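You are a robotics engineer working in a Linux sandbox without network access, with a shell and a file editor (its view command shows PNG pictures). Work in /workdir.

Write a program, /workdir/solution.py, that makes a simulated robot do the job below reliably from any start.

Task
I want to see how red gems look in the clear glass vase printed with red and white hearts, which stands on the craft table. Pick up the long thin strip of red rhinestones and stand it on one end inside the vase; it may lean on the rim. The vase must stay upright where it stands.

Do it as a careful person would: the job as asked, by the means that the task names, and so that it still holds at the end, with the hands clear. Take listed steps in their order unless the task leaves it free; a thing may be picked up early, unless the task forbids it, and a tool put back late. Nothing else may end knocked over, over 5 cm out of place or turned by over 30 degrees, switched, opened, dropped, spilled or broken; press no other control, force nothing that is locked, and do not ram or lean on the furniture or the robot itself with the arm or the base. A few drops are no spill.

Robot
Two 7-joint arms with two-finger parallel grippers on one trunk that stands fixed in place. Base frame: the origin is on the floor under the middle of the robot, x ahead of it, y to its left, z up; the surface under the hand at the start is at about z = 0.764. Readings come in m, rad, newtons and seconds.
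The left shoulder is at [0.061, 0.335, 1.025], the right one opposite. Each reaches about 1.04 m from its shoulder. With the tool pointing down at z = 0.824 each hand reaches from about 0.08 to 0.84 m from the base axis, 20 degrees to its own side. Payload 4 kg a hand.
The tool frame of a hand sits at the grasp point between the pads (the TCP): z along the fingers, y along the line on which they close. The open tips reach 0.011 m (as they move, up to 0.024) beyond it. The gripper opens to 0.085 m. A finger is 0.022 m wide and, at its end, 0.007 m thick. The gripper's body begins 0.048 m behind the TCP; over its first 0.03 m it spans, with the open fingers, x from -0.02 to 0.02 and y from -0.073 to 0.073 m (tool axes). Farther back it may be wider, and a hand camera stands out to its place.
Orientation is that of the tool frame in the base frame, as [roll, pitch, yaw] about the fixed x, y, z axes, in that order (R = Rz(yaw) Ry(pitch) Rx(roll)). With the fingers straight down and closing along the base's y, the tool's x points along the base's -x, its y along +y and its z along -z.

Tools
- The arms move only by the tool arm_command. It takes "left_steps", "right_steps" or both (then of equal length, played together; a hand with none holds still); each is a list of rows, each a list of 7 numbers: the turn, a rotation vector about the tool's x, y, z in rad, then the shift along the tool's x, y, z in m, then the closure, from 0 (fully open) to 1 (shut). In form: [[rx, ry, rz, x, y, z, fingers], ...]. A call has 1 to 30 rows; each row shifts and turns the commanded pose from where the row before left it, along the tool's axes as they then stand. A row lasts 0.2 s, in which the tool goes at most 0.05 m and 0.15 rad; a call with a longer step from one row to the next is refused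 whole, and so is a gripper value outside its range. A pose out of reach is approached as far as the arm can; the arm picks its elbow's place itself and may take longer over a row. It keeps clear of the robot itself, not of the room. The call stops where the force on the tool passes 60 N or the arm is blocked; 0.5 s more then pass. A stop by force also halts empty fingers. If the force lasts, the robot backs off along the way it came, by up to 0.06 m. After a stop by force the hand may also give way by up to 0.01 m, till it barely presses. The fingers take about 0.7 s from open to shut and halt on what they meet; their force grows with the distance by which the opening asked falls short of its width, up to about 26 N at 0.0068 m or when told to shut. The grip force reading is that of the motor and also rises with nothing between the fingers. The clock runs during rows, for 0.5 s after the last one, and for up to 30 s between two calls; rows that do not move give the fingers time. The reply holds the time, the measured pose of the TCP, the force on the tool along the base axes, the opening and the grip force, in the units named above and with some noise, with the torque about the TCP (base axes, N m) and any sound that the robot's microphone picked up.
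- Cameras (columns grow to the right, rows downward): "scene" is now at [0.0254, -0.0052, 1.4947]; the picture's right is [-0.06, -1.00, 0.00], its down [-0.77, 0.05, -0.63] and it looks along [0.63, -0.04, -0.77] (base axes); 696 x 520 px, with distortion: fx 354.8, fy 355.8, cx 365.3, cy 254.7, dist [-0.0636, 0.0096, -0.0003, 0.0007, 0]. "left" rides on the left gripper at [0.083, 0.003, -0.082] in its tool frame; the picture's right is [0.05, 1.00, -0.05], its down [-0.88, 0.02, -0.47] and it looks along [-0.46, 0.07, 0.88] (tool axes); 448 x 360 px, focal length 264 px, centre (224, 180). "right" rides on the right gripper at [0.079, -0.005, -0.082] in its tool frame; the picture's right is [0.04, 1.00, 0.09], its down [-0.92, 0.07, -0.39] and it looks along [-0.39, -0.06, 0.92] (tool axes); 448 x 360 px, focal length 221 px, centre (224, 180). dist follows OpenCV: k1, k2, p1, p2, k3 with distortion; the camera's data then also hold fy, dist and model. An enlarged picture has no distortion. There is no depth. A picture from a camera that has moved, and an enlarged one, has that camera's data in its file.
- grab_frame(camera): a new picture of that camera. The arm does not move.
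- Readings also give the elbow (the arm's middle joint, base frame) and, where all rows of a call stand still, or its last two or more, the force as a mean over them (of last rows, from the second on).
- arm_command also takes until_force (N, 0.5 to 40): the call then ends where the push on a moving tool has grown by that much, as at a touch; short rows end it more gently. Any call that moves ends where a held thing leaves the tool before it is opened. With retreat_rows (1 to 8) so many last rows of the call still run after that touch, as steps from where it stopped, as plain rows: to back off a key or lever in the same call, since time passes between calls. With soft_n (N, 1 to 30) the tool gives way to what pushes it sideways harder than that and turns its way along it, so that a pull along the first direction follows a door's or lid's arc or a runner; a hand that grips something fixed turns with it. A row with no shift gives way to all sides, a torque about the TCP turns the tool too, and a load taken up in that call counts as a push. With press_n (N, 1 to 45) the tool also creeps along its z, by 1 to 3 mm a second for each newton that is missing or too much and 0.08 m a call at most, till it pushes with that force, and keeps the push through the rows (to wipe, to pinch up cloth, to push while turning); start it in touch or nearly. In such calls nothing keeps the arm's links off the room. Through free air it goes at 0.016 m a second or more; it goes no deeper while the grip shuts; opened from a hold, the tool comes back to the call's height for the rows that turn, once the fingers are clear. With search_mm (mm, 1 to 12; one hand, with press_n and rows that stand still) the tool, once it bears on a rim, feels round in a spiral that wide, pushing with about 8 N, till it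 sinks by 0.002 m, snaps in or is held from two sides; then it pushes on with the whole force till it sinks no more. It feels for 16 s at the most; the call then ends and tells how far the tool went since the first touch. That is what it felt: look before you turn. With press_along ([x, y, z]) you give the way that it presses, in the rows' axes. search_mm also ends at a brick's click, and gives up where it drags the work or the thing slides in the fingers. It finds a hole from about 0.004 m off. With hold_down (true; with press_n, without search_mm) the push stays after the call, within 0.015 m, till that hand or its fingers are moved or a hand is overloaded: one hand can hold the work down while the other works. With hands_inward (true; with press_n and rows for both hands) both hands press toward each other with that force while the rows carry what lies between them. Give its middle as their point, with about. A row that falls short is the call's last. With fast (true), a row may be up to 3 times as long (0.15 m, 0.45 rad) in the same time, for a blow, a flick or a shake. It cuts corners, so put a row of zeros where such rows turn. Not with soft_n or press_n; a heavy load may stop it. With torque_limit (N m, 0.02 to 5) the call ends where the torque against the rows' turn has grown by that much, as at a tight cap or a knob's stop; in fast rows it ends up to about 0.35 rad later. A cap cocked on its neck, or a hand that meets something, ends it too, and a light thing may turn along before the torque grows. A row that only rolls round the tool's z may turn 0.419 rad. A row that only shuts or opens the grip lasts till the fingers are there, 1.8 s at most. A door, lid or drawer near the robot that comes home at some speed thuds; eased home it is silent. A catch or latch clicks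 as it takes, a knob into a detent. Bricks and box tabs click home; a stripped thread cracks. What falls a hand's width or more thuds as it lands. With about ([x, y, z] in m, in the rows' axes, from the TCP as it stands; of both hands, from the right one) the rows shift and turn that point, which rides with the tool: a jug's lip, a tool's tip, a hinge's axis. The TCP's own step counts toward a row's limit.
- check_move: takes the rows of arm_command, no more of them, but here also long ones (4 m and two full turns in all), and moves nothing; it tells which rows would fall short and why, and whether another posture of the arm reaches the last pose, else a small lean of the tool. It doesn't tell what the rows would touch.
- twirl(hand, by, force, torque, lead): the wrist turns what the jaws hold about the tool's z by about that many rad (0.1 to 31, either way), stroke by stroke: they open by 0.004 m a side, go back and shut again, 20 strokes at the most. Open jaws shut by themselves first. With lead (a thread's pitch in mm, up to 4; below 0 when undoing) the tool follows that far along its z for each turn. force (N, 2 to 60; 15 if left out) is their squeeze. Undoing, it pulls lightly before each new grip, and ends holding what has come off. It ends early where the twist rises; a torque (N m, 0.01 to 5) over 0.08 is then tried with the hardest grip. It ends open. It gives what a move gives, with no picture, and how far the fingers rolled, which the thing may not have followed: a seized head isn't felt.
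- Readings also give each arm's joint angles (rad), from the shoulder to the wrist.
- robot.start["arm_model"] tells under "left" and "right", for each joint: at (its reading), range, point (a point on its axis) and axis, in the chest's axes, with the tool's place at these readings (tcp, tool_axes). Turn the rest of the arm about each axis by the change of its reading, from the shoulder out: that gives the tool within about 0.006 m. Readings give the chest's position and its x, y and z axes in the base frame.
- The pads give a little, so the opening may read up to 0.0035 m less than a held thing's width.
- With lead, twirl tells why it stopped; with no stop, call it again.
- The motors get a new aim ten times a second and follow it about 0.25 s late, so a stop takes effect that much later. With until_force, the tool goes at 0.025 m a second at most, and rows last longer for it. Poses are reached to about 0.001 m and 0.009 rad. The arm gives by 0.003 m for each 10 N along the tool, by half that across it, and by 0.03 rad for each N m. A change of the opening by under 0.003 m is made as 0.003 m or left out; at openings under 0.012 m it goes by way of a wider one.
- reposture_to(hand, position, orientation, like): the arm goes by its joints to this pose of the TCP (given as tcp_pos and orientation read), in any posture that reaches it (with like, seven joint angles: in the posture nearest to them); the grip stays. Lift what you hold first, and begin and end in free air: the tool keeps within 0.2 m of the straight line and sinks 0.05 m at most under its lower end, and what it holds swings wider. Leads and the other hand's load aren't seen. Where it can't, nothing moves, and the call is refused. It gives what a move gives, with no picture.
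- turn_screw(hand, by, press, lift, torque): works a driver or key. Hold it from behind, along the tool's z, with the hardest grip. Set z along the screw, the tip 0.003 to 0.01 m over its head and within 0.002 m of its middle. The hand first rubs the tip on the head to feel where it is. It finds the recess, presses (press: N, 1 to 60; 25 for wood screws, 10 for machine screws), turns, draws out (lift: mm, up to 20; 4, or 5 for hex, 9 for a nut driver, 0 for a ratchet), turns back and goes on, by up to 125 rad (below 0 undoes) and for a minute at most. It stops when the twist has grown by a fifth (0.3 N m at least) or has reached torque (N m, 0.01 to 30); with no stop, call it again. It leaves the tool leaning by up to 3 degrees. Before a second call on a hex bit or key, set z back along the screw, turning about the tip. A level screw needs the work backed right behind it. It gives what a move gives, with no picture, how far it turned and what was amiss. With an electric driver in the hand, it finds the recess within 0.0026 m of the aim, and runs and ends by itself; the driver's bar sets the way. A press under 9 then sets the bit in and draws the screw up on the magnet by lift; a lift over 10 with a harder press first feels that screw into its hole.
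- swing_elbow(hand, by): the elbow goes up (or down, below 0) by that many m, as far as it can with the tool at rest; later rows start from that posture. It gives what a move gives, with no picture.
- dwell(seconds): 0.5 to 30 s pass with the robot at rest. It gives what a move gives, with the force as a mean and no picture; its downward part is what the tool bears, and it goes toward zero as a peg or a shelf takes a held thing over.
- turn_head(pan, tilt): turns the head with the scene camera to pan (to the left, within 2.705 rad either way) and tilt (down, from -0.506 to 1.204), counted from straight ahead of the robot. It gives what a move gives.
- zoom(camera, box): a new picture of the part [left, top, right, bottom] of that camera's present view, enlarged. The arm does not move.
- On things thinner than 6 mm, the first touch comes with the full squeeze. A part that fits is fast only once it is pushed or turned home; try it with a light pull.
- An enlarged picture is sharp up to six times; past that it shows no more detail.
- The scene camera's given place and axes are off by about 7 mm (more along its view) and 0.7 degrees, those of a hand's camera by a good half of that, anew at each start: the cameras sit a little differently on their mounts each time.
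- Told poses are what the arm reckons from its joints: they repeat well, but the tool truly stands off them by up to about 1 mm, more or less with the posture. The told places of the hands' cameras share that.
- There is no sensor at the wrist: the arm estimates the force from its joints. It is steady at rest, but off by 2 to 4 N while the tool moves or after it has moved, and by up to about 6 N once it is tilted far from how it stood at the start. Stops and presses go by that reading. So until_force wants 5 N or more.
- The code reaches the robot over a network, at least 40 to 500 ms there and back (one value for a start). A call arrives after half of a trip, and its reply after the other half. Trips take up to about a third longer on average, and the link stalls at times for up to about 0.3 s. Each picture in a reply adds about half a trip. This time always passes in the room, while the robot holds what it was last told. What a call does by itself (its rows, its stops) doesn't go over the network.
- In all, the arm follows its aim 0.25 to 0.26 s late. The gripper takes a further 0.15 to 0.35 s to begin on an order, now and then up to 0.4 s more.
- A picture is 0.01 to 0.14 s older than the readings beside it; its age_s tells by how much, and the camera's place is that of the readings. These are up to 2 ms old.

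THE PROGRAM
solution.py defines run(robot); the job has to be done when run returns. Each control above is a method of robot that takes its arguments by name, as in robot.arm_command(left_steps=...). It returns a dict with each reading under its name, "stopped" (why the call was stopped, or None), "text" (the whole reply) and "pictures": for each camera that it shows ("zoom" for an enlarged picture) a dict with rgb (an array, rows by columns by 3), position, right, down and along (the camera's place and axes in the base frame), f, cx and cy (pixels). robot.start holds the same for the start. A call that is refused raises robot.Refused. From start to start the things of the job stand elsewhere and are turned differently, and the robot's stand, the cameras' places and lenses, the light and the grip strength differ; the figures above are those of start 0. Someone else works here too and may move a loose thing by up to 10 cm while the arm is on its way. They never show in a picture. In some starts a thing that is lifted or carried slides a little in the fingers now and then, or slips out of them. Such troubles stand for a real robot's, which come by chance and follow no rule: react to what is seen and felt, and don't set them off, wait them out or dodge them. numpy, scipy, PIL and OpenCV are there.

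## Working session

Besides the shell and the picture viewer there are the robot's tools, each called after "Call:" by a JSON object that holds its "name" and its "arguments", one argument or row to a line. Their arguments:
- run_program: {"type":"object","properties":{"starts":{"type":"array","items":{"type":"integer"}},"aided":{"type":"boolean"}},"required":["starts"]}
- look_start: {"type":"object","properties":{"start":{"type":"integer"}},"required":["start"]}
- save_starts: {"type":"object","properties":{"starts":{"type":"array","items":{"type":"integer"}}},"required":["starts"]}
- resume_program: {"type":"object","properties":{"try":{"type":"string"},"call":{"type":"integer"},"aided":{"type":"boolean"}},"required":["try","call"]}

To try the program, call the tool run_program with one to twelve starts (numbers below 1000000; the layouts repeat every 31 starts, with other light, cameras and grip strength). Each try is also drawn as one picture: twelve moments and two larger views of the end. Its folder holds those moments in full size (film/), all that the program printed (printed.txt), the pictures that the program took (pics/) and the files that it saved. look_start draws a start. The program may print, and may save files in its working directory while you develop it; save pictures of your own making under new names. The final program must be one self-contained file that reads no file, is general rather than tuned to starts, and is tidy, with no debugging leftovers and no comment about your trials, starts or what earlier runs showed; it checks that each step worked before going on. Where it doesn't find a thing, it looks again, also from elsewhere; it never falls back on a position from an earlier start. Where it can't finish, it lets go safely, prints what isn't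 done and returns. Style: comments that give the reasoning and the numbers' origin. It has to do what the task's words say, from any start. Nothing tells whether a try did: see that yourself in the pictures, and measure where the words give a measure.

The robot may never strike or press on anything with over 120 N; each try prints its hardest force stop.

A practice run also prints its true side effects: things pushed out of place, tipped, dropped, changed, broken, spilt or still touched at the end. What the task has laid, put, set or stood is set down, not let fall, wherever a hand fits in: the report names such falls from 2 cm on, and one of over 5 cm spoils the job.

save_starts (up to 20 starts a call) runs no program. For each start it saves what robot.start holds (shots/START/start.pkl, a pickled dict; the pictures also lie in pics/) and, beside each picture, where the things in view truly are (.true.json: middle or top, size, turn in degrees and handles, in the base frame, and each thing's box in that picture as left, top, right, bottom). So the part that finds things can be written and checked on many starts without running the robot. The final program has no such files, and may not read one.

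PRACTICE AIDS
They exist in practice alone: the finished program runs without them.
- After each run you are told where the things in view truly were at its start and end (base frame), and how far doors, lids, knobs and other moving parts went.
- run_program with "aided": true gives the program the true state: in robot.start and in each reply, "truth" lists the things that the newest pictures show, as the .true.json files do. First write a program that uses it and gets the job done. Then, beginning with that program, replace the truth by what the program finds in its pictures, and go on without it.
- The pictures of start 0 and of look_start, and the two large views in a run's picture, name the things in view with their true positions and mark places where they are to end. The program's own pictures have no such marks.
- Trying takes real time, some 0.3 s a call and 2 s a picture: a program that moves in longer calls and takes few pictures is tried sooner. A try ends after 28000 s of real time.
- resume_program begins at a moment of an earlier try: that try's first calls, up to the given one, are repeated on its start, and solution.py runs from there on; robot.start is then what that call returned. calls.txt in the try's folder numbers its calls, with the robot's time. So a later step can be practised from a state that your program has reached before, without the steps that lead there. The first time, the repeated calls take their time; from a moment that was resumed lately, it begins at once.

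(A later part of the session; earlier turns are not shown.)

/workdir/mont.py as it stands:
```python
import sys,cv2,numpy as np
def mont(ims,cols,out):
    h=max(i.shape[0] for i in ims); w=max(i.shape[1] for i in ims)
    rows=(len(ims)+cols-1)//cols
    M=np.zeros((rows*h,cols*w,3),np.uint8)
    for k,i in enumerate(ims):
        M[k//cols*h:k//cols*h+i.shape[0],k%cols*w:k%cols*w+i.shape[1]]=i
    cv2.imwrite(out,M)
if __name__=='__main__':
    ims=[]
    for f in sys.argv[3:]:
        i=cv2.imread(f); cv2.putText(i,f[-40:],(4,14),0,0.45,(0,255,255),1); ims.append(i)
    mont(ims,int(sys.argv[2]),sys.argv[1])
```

View /workdir/pics/m0.png

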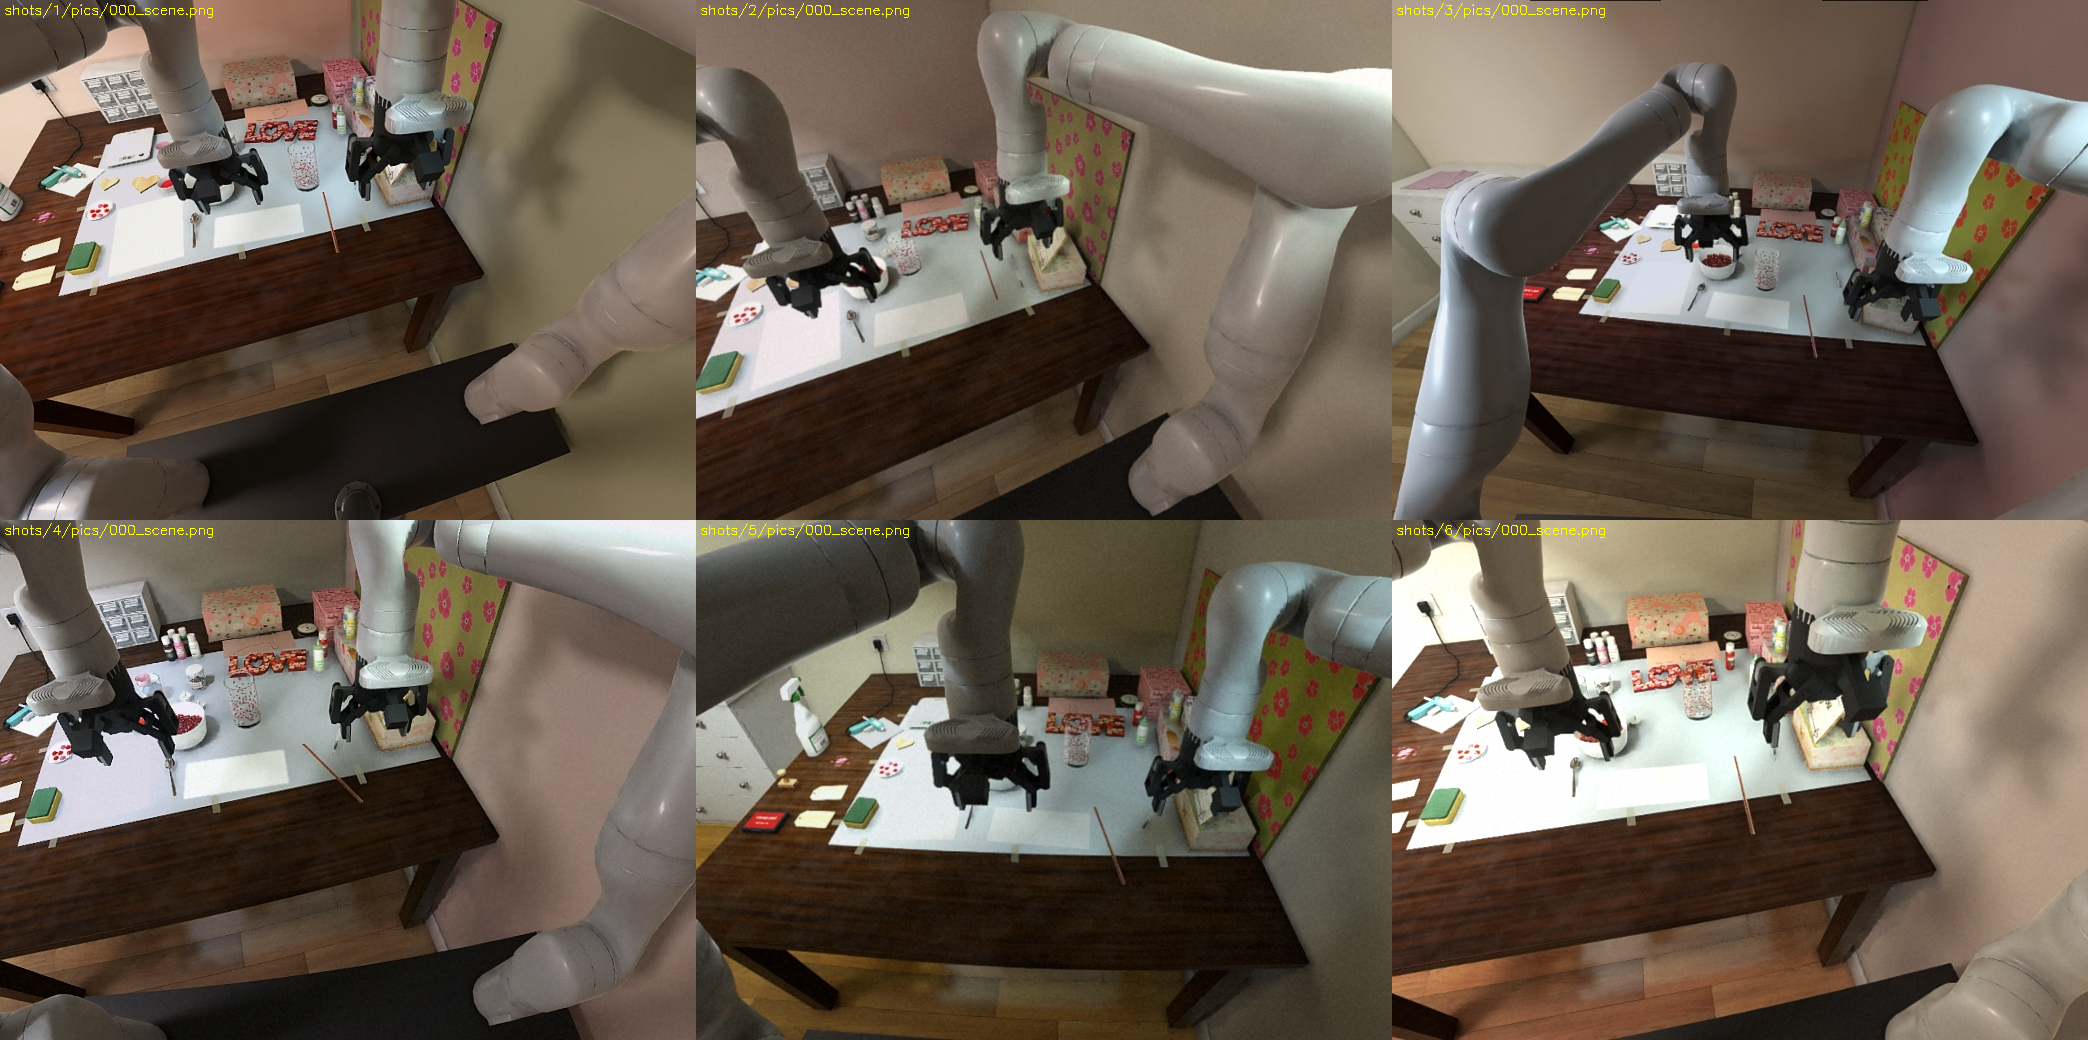

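View /workdir/pics/m1.png

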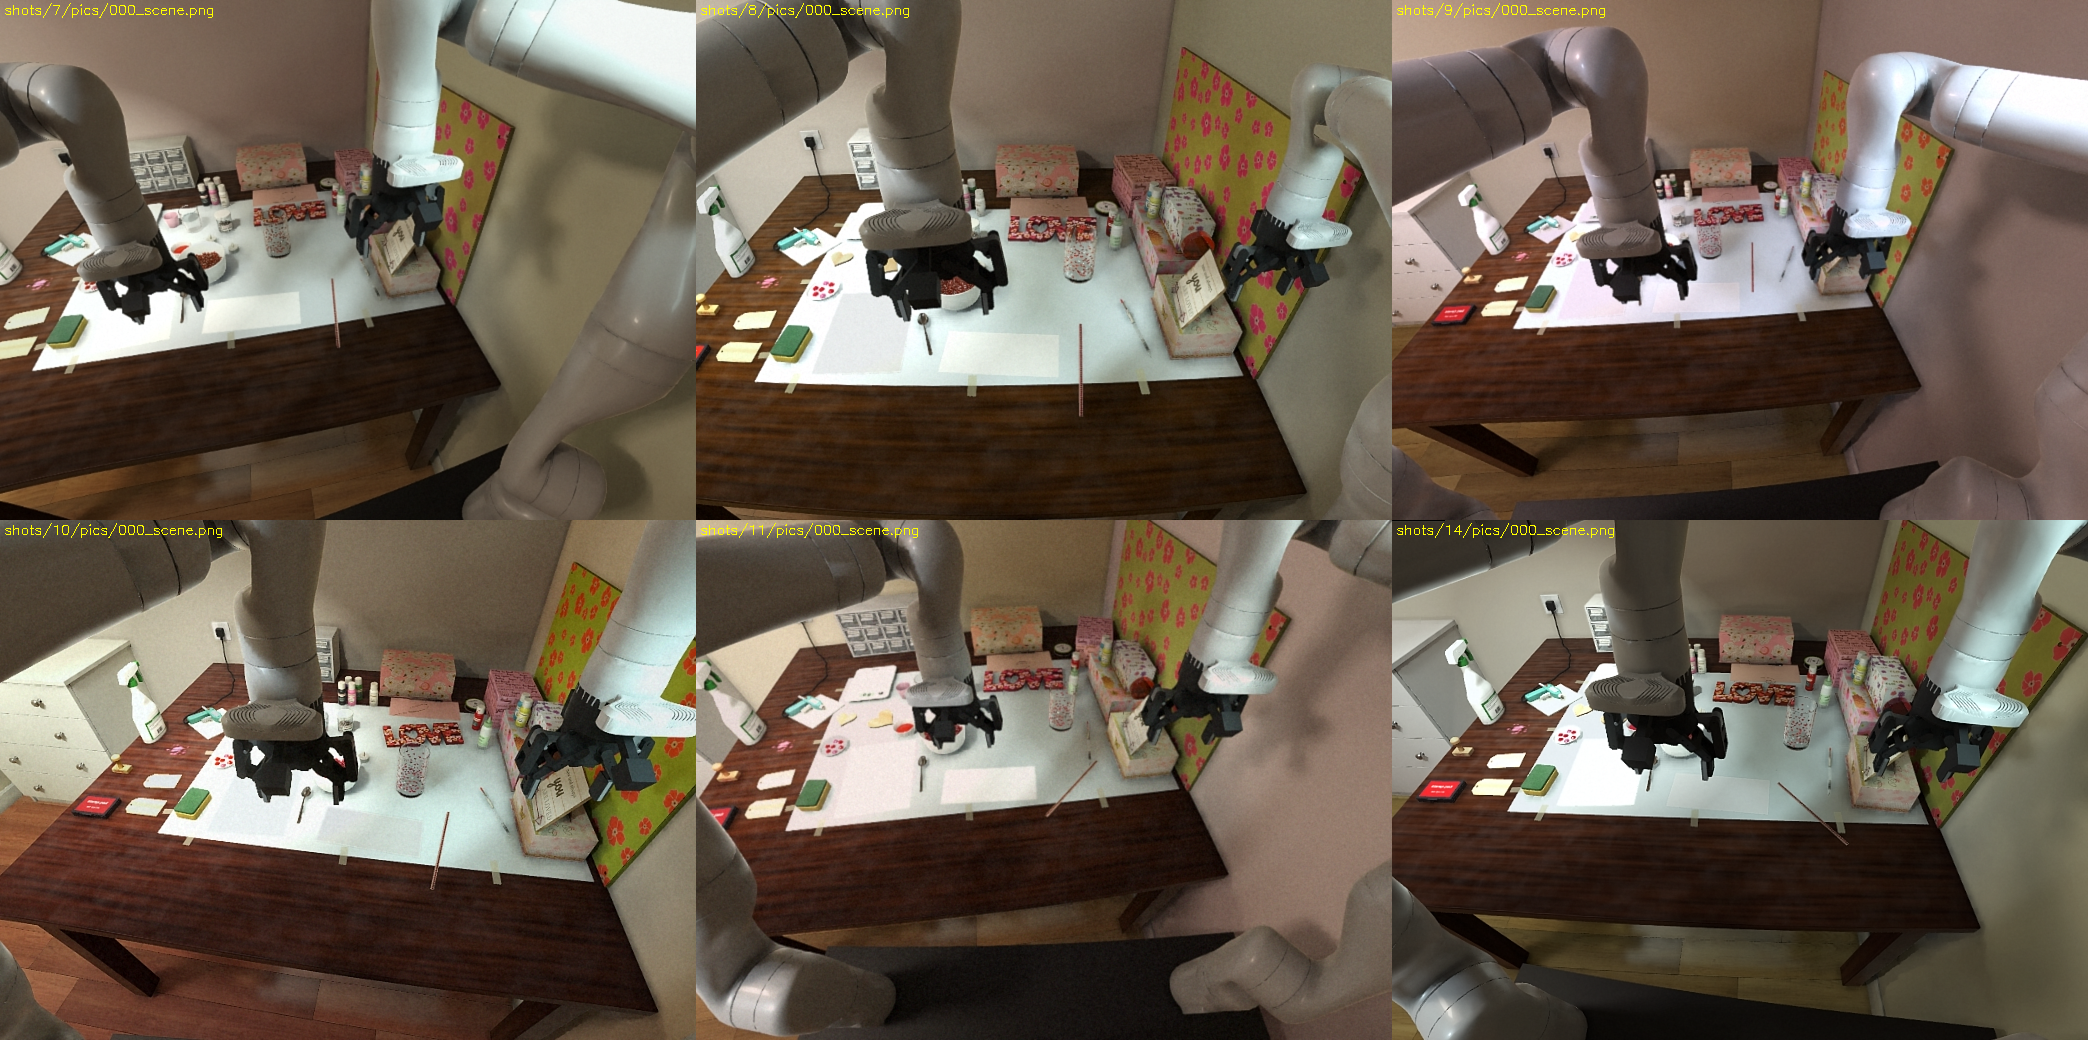

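View /workdir/pics/m2.png

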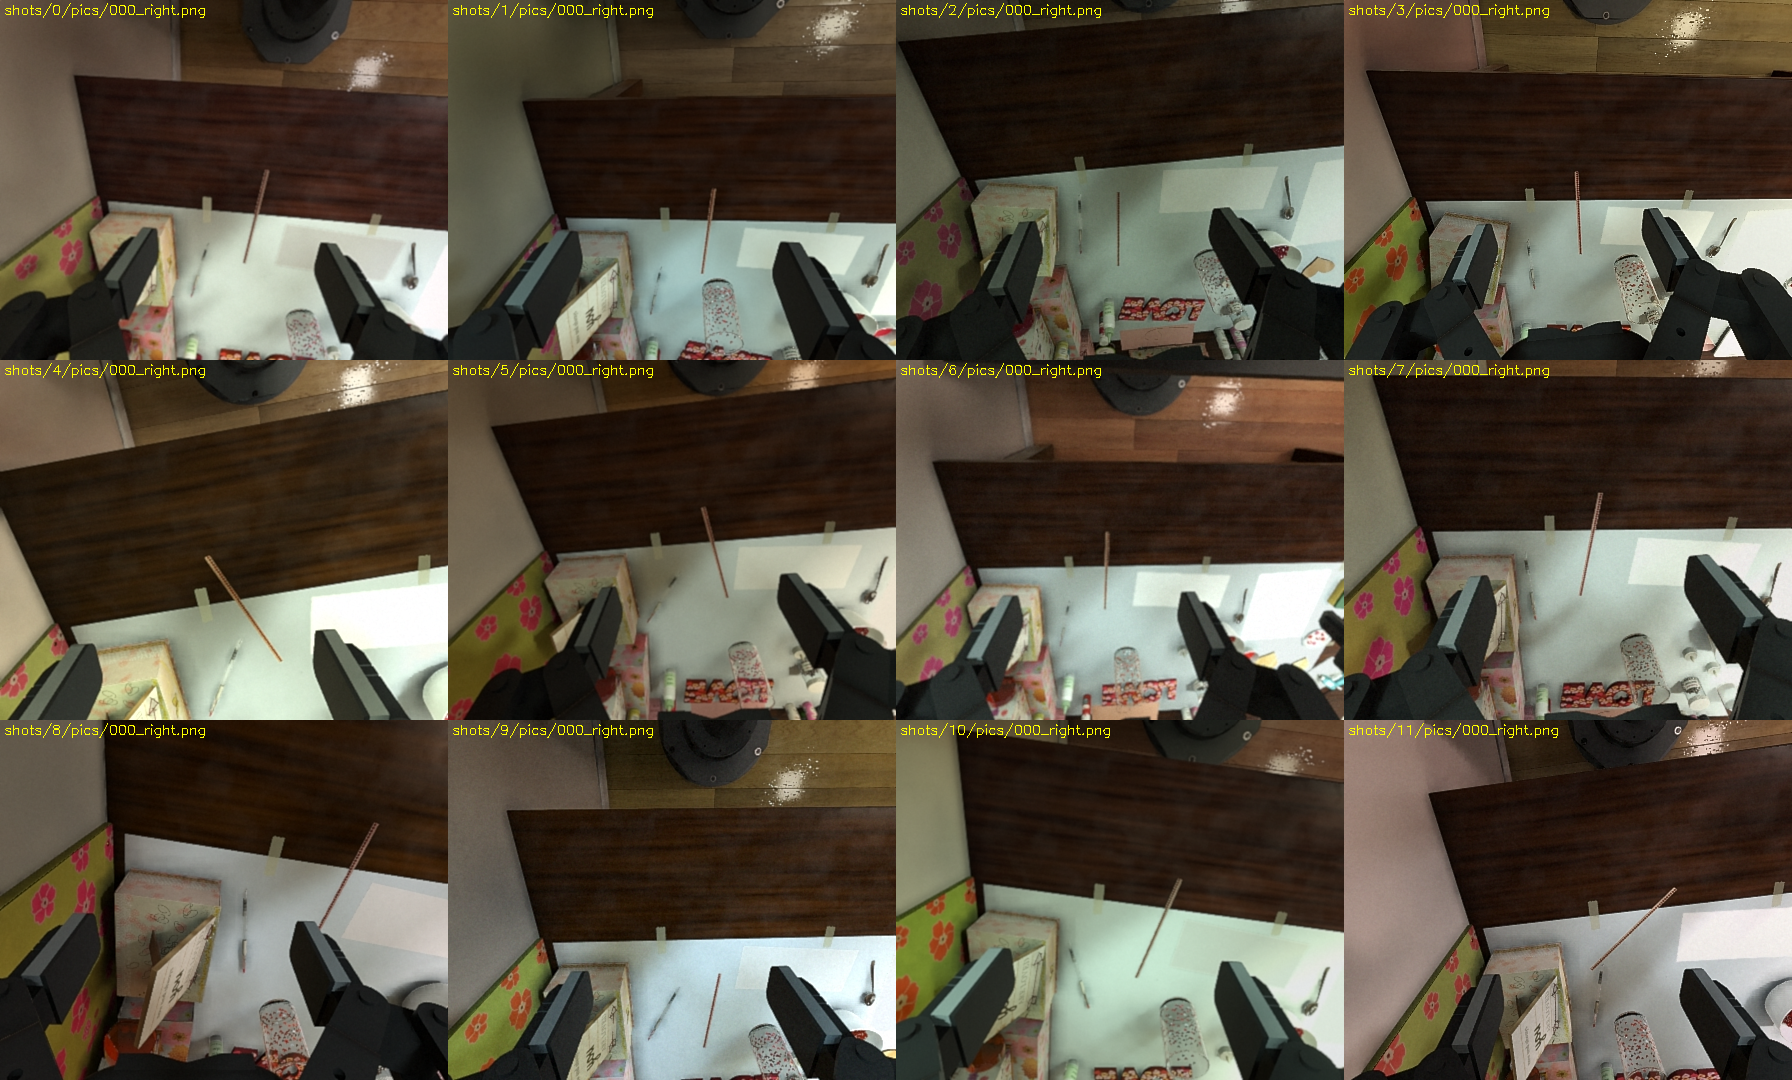

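```bash
cd /workdir; cat > solution.py <<'E'
import numpy as np, cv2
from scipy.spatial.transform import Rotation as Rot
np.set_printoptions(precision=4, suppress=True, linewidth=160)
UP=np.array([0,0,1.])
def unit(v): v=np.asarray(v,float); return v/np.linalg.norm(v)
def project(p,X):
    d=np.asarray(X,float)-p['position']
    z=d@p['along']; x=d@p['right']/z; y=d@p['down']/z
    if p.get('dist') is not None:
        k1,k2,p1,p2,k3=p['dist']; r=x*x+y*y; g=1+r*(k1+r*(k2+r*k3))
        x,y=x*g+2*p1*x*y+p2*(r+2*x*x), y*g+p1*(r+2*y*y)+2*p2*x*y
    return np.stack([p['cx']+p['f']*x,p['cy']+p.get('fy',p['f'])*y],-1)
class R:
    def __init__(s,robot): s.r=robot; s.s=robot.start; s.g={'left':0,'right':0}
    def pose(s,h): return np.array(s.s[h+'_tcp_pos']), Rot.from_euler('xyz',s.s[h+'_orientation']).as_matrix()
    def show(s,h,tag=''):
        print(tag,s.s['time'],s.s['stopped'],s.s[h+'_tcp_pos'],s.s[h+'_orientation'],'F',s.s[h+'_contact_force'],'w',s.s[h+'_grip_width'],s.s[h+'_grasp_force'],'q',s.s[h+'_joint angles'],'e',s.s[h+'_elbow'],list(s.s.get('pictures',{})))
    def rows(s,h,rows,**k):
        for i in range(0,len(rows),30):
            s.s=s.r.arm_command(**{h+'_steps':[list(map(float,r)) for r in rows[i:i+30]]},**k)
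            if s.s['stopped']: break
    def move(s,h,p1,R1=None,step=.04,turn=.13,tag='',**k):
        p0,R0=s.pose(h); R1=R0 if R1 is None else R1
        w=Rot.from_matrix(R0.T@R1).as_rotvec()
        n=int(max(1,np.ceil(np.linalg.norm(p1-p0)/step),np.ceil(np.linalg.norm(w)/turn)))
        rows=[[*(w/n),*((R0@Rot.from_rotvec(w*i/n).as_matrix()).T@(p1-p0)/n),s.g[h]] for i in range(n)]
        s.rows(h,rows,**k); s.show(h,tag)
        p,Rr=s.pose(h); print('    err',p-p1,Rot.from_matrix(R1.T@Rr).as_rotvec())
    def zoom(s,cam,pic,pts):
        uv=project(pic,pts); lo=uv.min(0); hi=uv.max(0); H,W=pic['rgb'].shape[:2]
        box=[int(max(0,lo[0])),int(max(0,lo[1])),int(min(W,hi[0])),int(min(H,hi[1]))]
        o=s.r.zoom(camera=cam,box=box); z=o['pictures']['zoom']; print('zoom',cam,box,{k:(v if k!='rgb' else v.shape) for k,v in z.items()},list(o)); return z
def cube(c,r): return np.array(c)+r*np.array([[a,b,d] for a in(-1,1) for b in (-1,1) for d in (-1,1)])
def frame(x,z): x=unit(x); z=unit(z); return np.column_stack([x,np.cross(z,x),z])
def run(robot):
    r=R(robot); T=robot.start['truth']; print(T)
    T={t['name']:t for t in (T['things'] if isinstance(T,dict) else T)}
    st,va=T['rhinestone strip'],T['heart print vase']
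    c=np.array(st['centre']); a=np.radians(st['yaw']); d=np.array([np.cos(a),np.sin(a),0]); d*=np.sign(d[0]); z0=st['foot_top_z'][0]
    v=np.array(va['centre']); P=robot.start['pictures']
    r.zoom('scene',P['scene'],cube(v,.1)); r.zoom('scene',P['scene'],cube(c,.1))
    # observer
    p,Rl=r.pose('left'); off=Rl.T@(P['left']['position']-p); al=Rl.T@P['left']['along']
    cam=v+np.array([-.13,.24,.30]); look=unit(v-cam)
    side=unit(np.cross(look,UP)); 
    z=Rot.from_rotvec(side*-0.35).apply(look); 
    R1=frame(np.cross(-side,z),z)
    print(R1)
    r.move('left',np.array([.6,.3,1.15]),Rl,tag='left1')
    R1=Rot.align_vectors([look],[Rl@al])[0].as_matrix()@Rl
    r.move('left',cam-R1@off,R1,tag='left2')
    pl=robot.grab_frame(camera='left')['pictures']['left']
    r.zoom('left',pl,cube(v,.08))
    g=c-d*.105; Rg=frame(-d,-UP)
    r.move('right',g+UP*.16,Rg,tag='hover'); robot.grab_frame(camera='right')
    r.g['right']=1-.024/.085
    r.move('right',g+UP*.05,Rg,tag='low'); robot.grab_frame(camera='right')
    r.move('right',g+UP*.03,Rg,tag='low2')
    r.move('right',g+UP*.005,Rg,step=.001,until_force=6,tag='touch'); print(r.s['text'])
    r.s=robot.dwell(seconds=.5); r.show('right','dwell')
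    for i in range(5):
        r.rows('right',[[0,0,0,0,0,-.0005,r.g['right']]]+[[0]*6+[r.g['right']]]*2); r.show('right','back')
    robot.grab_frame(camera='right')
E
```

```text
(no output)
```

Call:
{"name": "run_program", "arguments": {
  "starts": [0],
  "aided": true
}}

```text
start 0: the program ran to its end; ended at 23 s after 19 calls; force stops 0; side effects: none; picture: runs/002_start0/film.png
truly, at the start (base frame, m): rhinestone strip middle [0.625, -0.15, 0.765], turned 174.0 degrees; heart print vase middle [0.938, 0.012, 0.837], turned -169.0 degrees; string art plaque middle [0.702, -0.39, 0.917], turned 174.0 degrees
truly, at the end (base frame, m): rhinestone strip middle [0.625, -0.15, 0.765], turned 174.0 degrees; heart print vase middle [0.938, 0.012, 0.837], turned -169.0 degrees; white paper strip middle [0.698, 0.056, 0.764], its own corners [[0.647, 0.198, 0.764], [0.625, -0.076, 0.764], [0.75, -0.086, 0.764], [0.772, 0.188, 0.764]], 100% lying open; butterfly box flap middle [0.726, -0.345, 0.82], turned to -0.0 degrees (shut 0.0, open 95.0); paint brush middle [0.796, -0.281, 0.768], turned -13.0 degrees; string art plaque middle [0.702, -0.39, 0.917], turned 174.0 degrees; butterfly box lid middle [0.728, -0.419, 0.849], turned to -0.0 degrees (shut 0.0, open 115.0); butterfly box middle [0.728, -0.417, 0.806], turned -178.0 degrees; teaspoon middle [0.712, 0.235, 0.771], turned 16.0 degrees; white paper sheet middle [0.782, 0.4, 0.764], its own corners [[0.638, 0.502, 0.764], [0.647, 0.287, 0.764], [0.926, 0.299, 0.764], [0.916, 0.514, 0.764]], 100% lying open; gem bowl middle [0.88, 0.198, 0.803], turned -65.0 degrees
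truly, parts that move: butterfly box flap turns from 0 (shut) to 95 (open) degrees: -0 at the start, -0 to -0 on the way, -0 at the end; butterfly box lid turns from 0 (shut) to 115 (open) degrees: -0 at the start, -0 to -0 on the way, -0 at the end
[0.0006 0.     0.0007] [0.0006 0.002  0.0049]
touch 14.5 stopped in row 12 (right hand): the force on the tool changed by as much as was asked; the commanded pose now lies on the row's line, as far along as the tool got [0.5211, -0.1383, 0.7875] [-3.141, -0.002, 3.032] F [0.5, 1.5, 0.5] w 0.0244 0.4 q [-0.007, 0.881, -0.675, 1.632, 0.677, 0.876, 2.093] e [0.3819, -0.3391, 1.295] []
    err [0.0005 0.0007 0.0175] [0.0006 0.002  0.0049]
time: 14.5
left_tcp_pos: [0.6578, 0.273, 1.1321]
left_orientation: [-3.009, 0.002, 3.068]
left_contact_force: [-2.4, -1.9, 0.1]
left_moment: [0.25, -0.34, 0.08]
left_grip_width: 0.0852
left_grasp_force: 0.2
left_joint angles: [-0.021, 0.878, -0.393, 0.243, 0.187, 2.03, 3.067]
left_elbow: [0.3819, 0.3431, 1.295]
right_tcp_pos: [0.5211, -0.1383, 0.7875]
right_orientation: [-3.141, -0.002, 3.032]
right_contact_force: [0.5, 1.5, 0.5]
right_moment: [-0.3, 0.07, -0.09]
right_grip_width: 0.0244
right_grasp_force: 0.4
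right_joint angles: [-0.007, 0.881, -0.675, 1.632, 0.677, 0.876, 2.093]
right_elbow: [0.3819, -0.3391, 1.295]
right joints allow a turn about the tool's z of: [6.283, -1.222]
chest position: [-0.0, 0.0, 1.0248]
chest axes: [[1.0, 0.0, 0.0], [0.0, 1.0, 0.0], [0.0, 0.0, 1.0]]
head pan, tilt: [-0.065, 0.885]
stopped in row 12 (right hand): the force on the tool changed by as much as was asked; the commanded pose now lies on the row's line, as far along as the tool got
dwell 15.7 None [0.5213, -0.1382, 0.7875] [-3.141, -0.002, 3.032] F [0.9, 1.7, 0.1] w 0.0244 0.0 q [-0.007, 0.881, -0.675, 1.632, 0.677, 0.876, 2.093] e [0.3819, -0.3391, 1.295] []
back 17.0 None [0.5213, -0.1382, 0.7875] [-3.141, -0.002, 3.032] F [0.9, 1.6, 0.0] w 0.0244 0.0 q [-0.007, 0.881, -0.675, 1.632, 0.677, 0.876, 2.093] e [0.3819, -0.3391, 1.295] []
back 18.3 None [0.5214, -0.1383, 0.7888] [-3.141, -0.002, 3.032] F [0.4, 2.4, 0.4] w 0.0244 0.0 q [-0.007, 0.881, -0.675, 1.63, 0.675, 0.878, 2.094] e [0.382, -0.3393, 1.2962] []
back 19.6 None [0.5213, -0.1383, 0.7887] [-3.141, -0.002, 3.032] F [0.5, 2.4, 0.3] w 0.0244 0.0 q [-0.007, 0.881, -0.675, 1.63, 0.675, 0.878, 2.094] e [0.382, -0.3393, 1.2962] []
back 20.9 None [0.5216, -0.1382, 0.7898] [-3.141, -0.002, 3.032] F [0.2, 2.5, -1.3] w 0.0244 0.0 q [-0.009, 0.88, -0.677, 1.63, 0.674, 0.88, 2.094] e [0.3811, -0.3391, 1.296] []
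back 22.2 None [0.5215, -0.1382, 0.7897] [-3.141, -0.002, 3.032] F [0.3, 2.6, -1.2] w 0.0244 0.1 q [-0.009, 0.88, -0.677, 1.63, 0.674, 0.88, 2.094] e [0.3811, -0.3391, 1.296] []
```

```bash
cd /workdir; cut -c1-420 runs/002_start0/printed.txt | head -24; ls runs/002_start0 runs/002_start0/pics; cat runs/002_start0/calls.txt | cut -c1-100 | head -8; python3 mont.py pics/m0.png 3 runs/002_start0/pics/*zoom.png runs/002_start0/pics/0{0[1-9],1*}_{left,right}.png 2>&1 | tail -1
```

```text
[{'name': 'rhinestone strip', 'centre': [0.625, -0.15, 0.765], 'size': [0.26, 0.008, 0.003], 'yaw': 174.0, 'tilt': 0, 'foot_top_z': [0.764, 0.766]}, {'name': 'heart print vase', 'centre': [0.938, 0.012, 0.837], 'size': [0.085, 0.085, 0.146], 'yaw': -169.0, 'tilt': 0, 'foot_top_z': [0.764, 0.909]}, {'name': 'string art plaque', 'centre': [0.702, -0.39, 0.917], 'size': [0.13, 0.139, 0.015], 'yaw': 174.0, 'tilt': 64, 'f
zoom scene [302, 112, 376, 208] {'position': array([ 0.0253, -0.0053,  1.4947]), 'right': array([-0.064 , -0.9979,  0.    ]), 'down': array([-0.772 ,  0.0496, -0.6337]), 'along': array([ 0.6324, -0.0406, -0.7736]), 'f': 1883.0, 'cx': 489.5, 'cy': 764.4, 'age_s': 0.029, 'rgb': (517, 696, 3)} ['stopped', 'text', '5.31 times; it has an f, cx and cy of its own', 'truth', 'pictures']
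zoom scene [365, 196, 457, 305] {'position': array([ 0.0254, -0.0052,  1.4947]), 'right': array([-0.064 , -0.9979,  0.    ]), 'down': array([-0.772 ,  0.0495, -0.6337]), 'along': array([ 0.6324, -0.0406, -0.7736]), 'f': 1679.7, 'cx': 130.4, 'cy': 278.5, 'age_s': 0.047, 'rgb': (517, 696, 3)} ['stopped', 'text', '4.73 times; it has an f, cx and cy of its own', 'truth', 'pictures']
[[-0.4408  0.8793  0.1803]
 [ 0.8139  0.4763 -0.3328]
 [-0.3785  0.     -0.9256]]
left1 3.3 None [0.5992, 0.2989, 1.1501] [3.14, 0.0, 3.14] F [-3.1, -2.7, 1.0] w 0.0852 0.1 q [-0.075, 0.627, -0.372, 0.675, 0.227, 1.864, 2.979] e [0.304, 0.3539, 1.367] []
    err [-0.0008 -0.0011  0.0001] [-0.     0.002 -0.002]
left2 5.3 None [0.6577, 0.2731, 1.1321] [-3.009, 0.002, 3.068] F [-2.1, -1.7, 0.7] w 0.0852 0.1 q [-0.023, 0.878, -0.393, 0.243, 0.187, 2.03, 3.067] e [0.3821, 0.343, 1.2959] []
    err [-0.2141  0.0965  0.0568] [-0.4909 -0.0607 -0.2507]
zoom left [17, 194, 158, 316] {'position': array([0.5766, 0.2936, 1.2135]), 'right': array([ 0.0189,  0.9963, -0.084 ]), 'down': array([0.8862, 0.0222, 0.4628]), 'along': array([ 0.463 , -0.0831, -0.8825]), 'f': 780.4, 'cx': 626.8, 'cy': -41.3, 'age_s': 0.031, 'rgb': (360, 448, 3)} ['stopped', 'text', '2.95 times; it has an f, cx and cy of its own', 'truth', 'pictures']
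hover 8.0 None [0.5211, -0.1388, 0.925] [-3.14, -0.004, 3.041] F [-0.6, 0.2, -0.3] w 0.0852 0.1 q [-0.07, 0.7, -0.805, 1.48, 0.524, 1.19, 2.224] e [0.3271, -0.356, 1.349] []
    err [0.0005 0.0002 0.    ] [ 0.0016  0.004  -0.0041]
low 10.2 None [0.5202, -0.1393, 0.8153] [3.142, 0.005, 3.033] F [0.7, 2.7, 0.5] w 0.0244 0.0 q [-0.023, 0.834, -0.703, 1.625, 0.648, 0.923, 2.112] e [0.3691, -0.344, 1.311] []
    err [-0.0004 -0.0003  0.0003] [ 0.0004 -0.005   0.0039]
low2 11.4 None [0.5212, -0.139, 0.7957] [-3.141, -0.002, 3.032] F [0.2, 0.8, -0.8] w 0.0244 0.0 q [-0.012, 0.869, -0.684, 1.627, 0.667, 0.892, 2.101] e [0.379, -0.341, 1.299] []
    err [0.0006 0.     0.0007] [0.0006 0.002  0.0049]
touch 14.5 stopped in row 12 (right hand): the force on the tool changed by as much as was asked; the commanded pose now lies on the row's line, as far along as the tool got [0.5211, -0.1383, 0.7875] [-3.141, -0.002, 3.032] F [0.5, 1.5, 0.5] w 0.0244 0.4 q [-0.007, 0.881, -0.675, 1.632, 0.677, 0.876, 2.093] e [0.3819, -0.3391, 1.295] []
    err [0.0005 0.0007 0.0175] [0.0006 0.002  0.0049]
time: 14.5
left_tcp_pos: [0.6578, 0.273, 1.1321]
left_orientation: [-3.009, 0.002, 3.068]
left_contact_force: [-2.4, -1.9, 0.1]
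left_moment: [0.25, -0.34, 0.08]
runs/002_start0:
calls.txt
film
film.png
pics
printed.txt
solution.py

runs/002_start0/pics:
000_left.json
000_left.png
000_right.json
000_right.png
000_scene.json
000_scene.png
001_zoom.json
001_zoom.png
002_zoom.json
002_zoom.png
006_left.json
006_left.png
007_zoom.json
007_zoom.png
009_right.json
009_right.png
011_right.json
011_right.png
023_right.json
023_right.png
1 0.1 s zoom
2 0.5 s zoom
3 3.3 s arm_command
4 5.3 s arm_command
5 5.5 s grab_frame
6 5.8 s zoom
7 8.0 s arm_command
8 8.2 s grab_frame
AttributeError: 'NoneType' object has no attribute 'shape'
```

View /workdir/runs/002_start0/film.png

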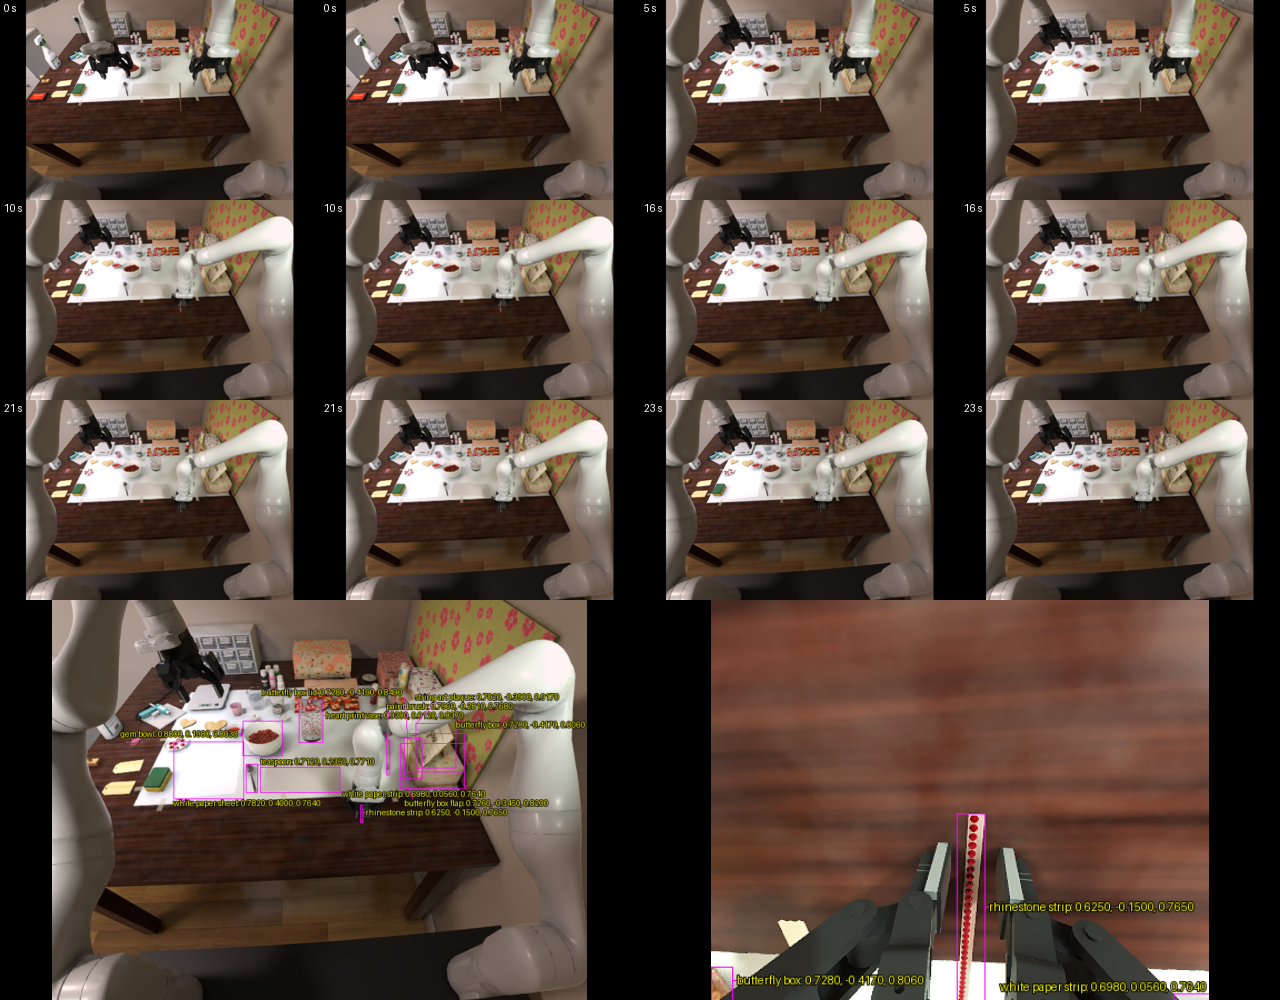

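```bash
cd /workdir; P=runs/002_start0/pics; python3 mont.py pics/m0.png 3 $P/001_zoom.png $P/002_zoom.png $P/007_zoom.png $P/009_right.png $P/011_right.png $P/023_right.png
```

```text
(no output)
```

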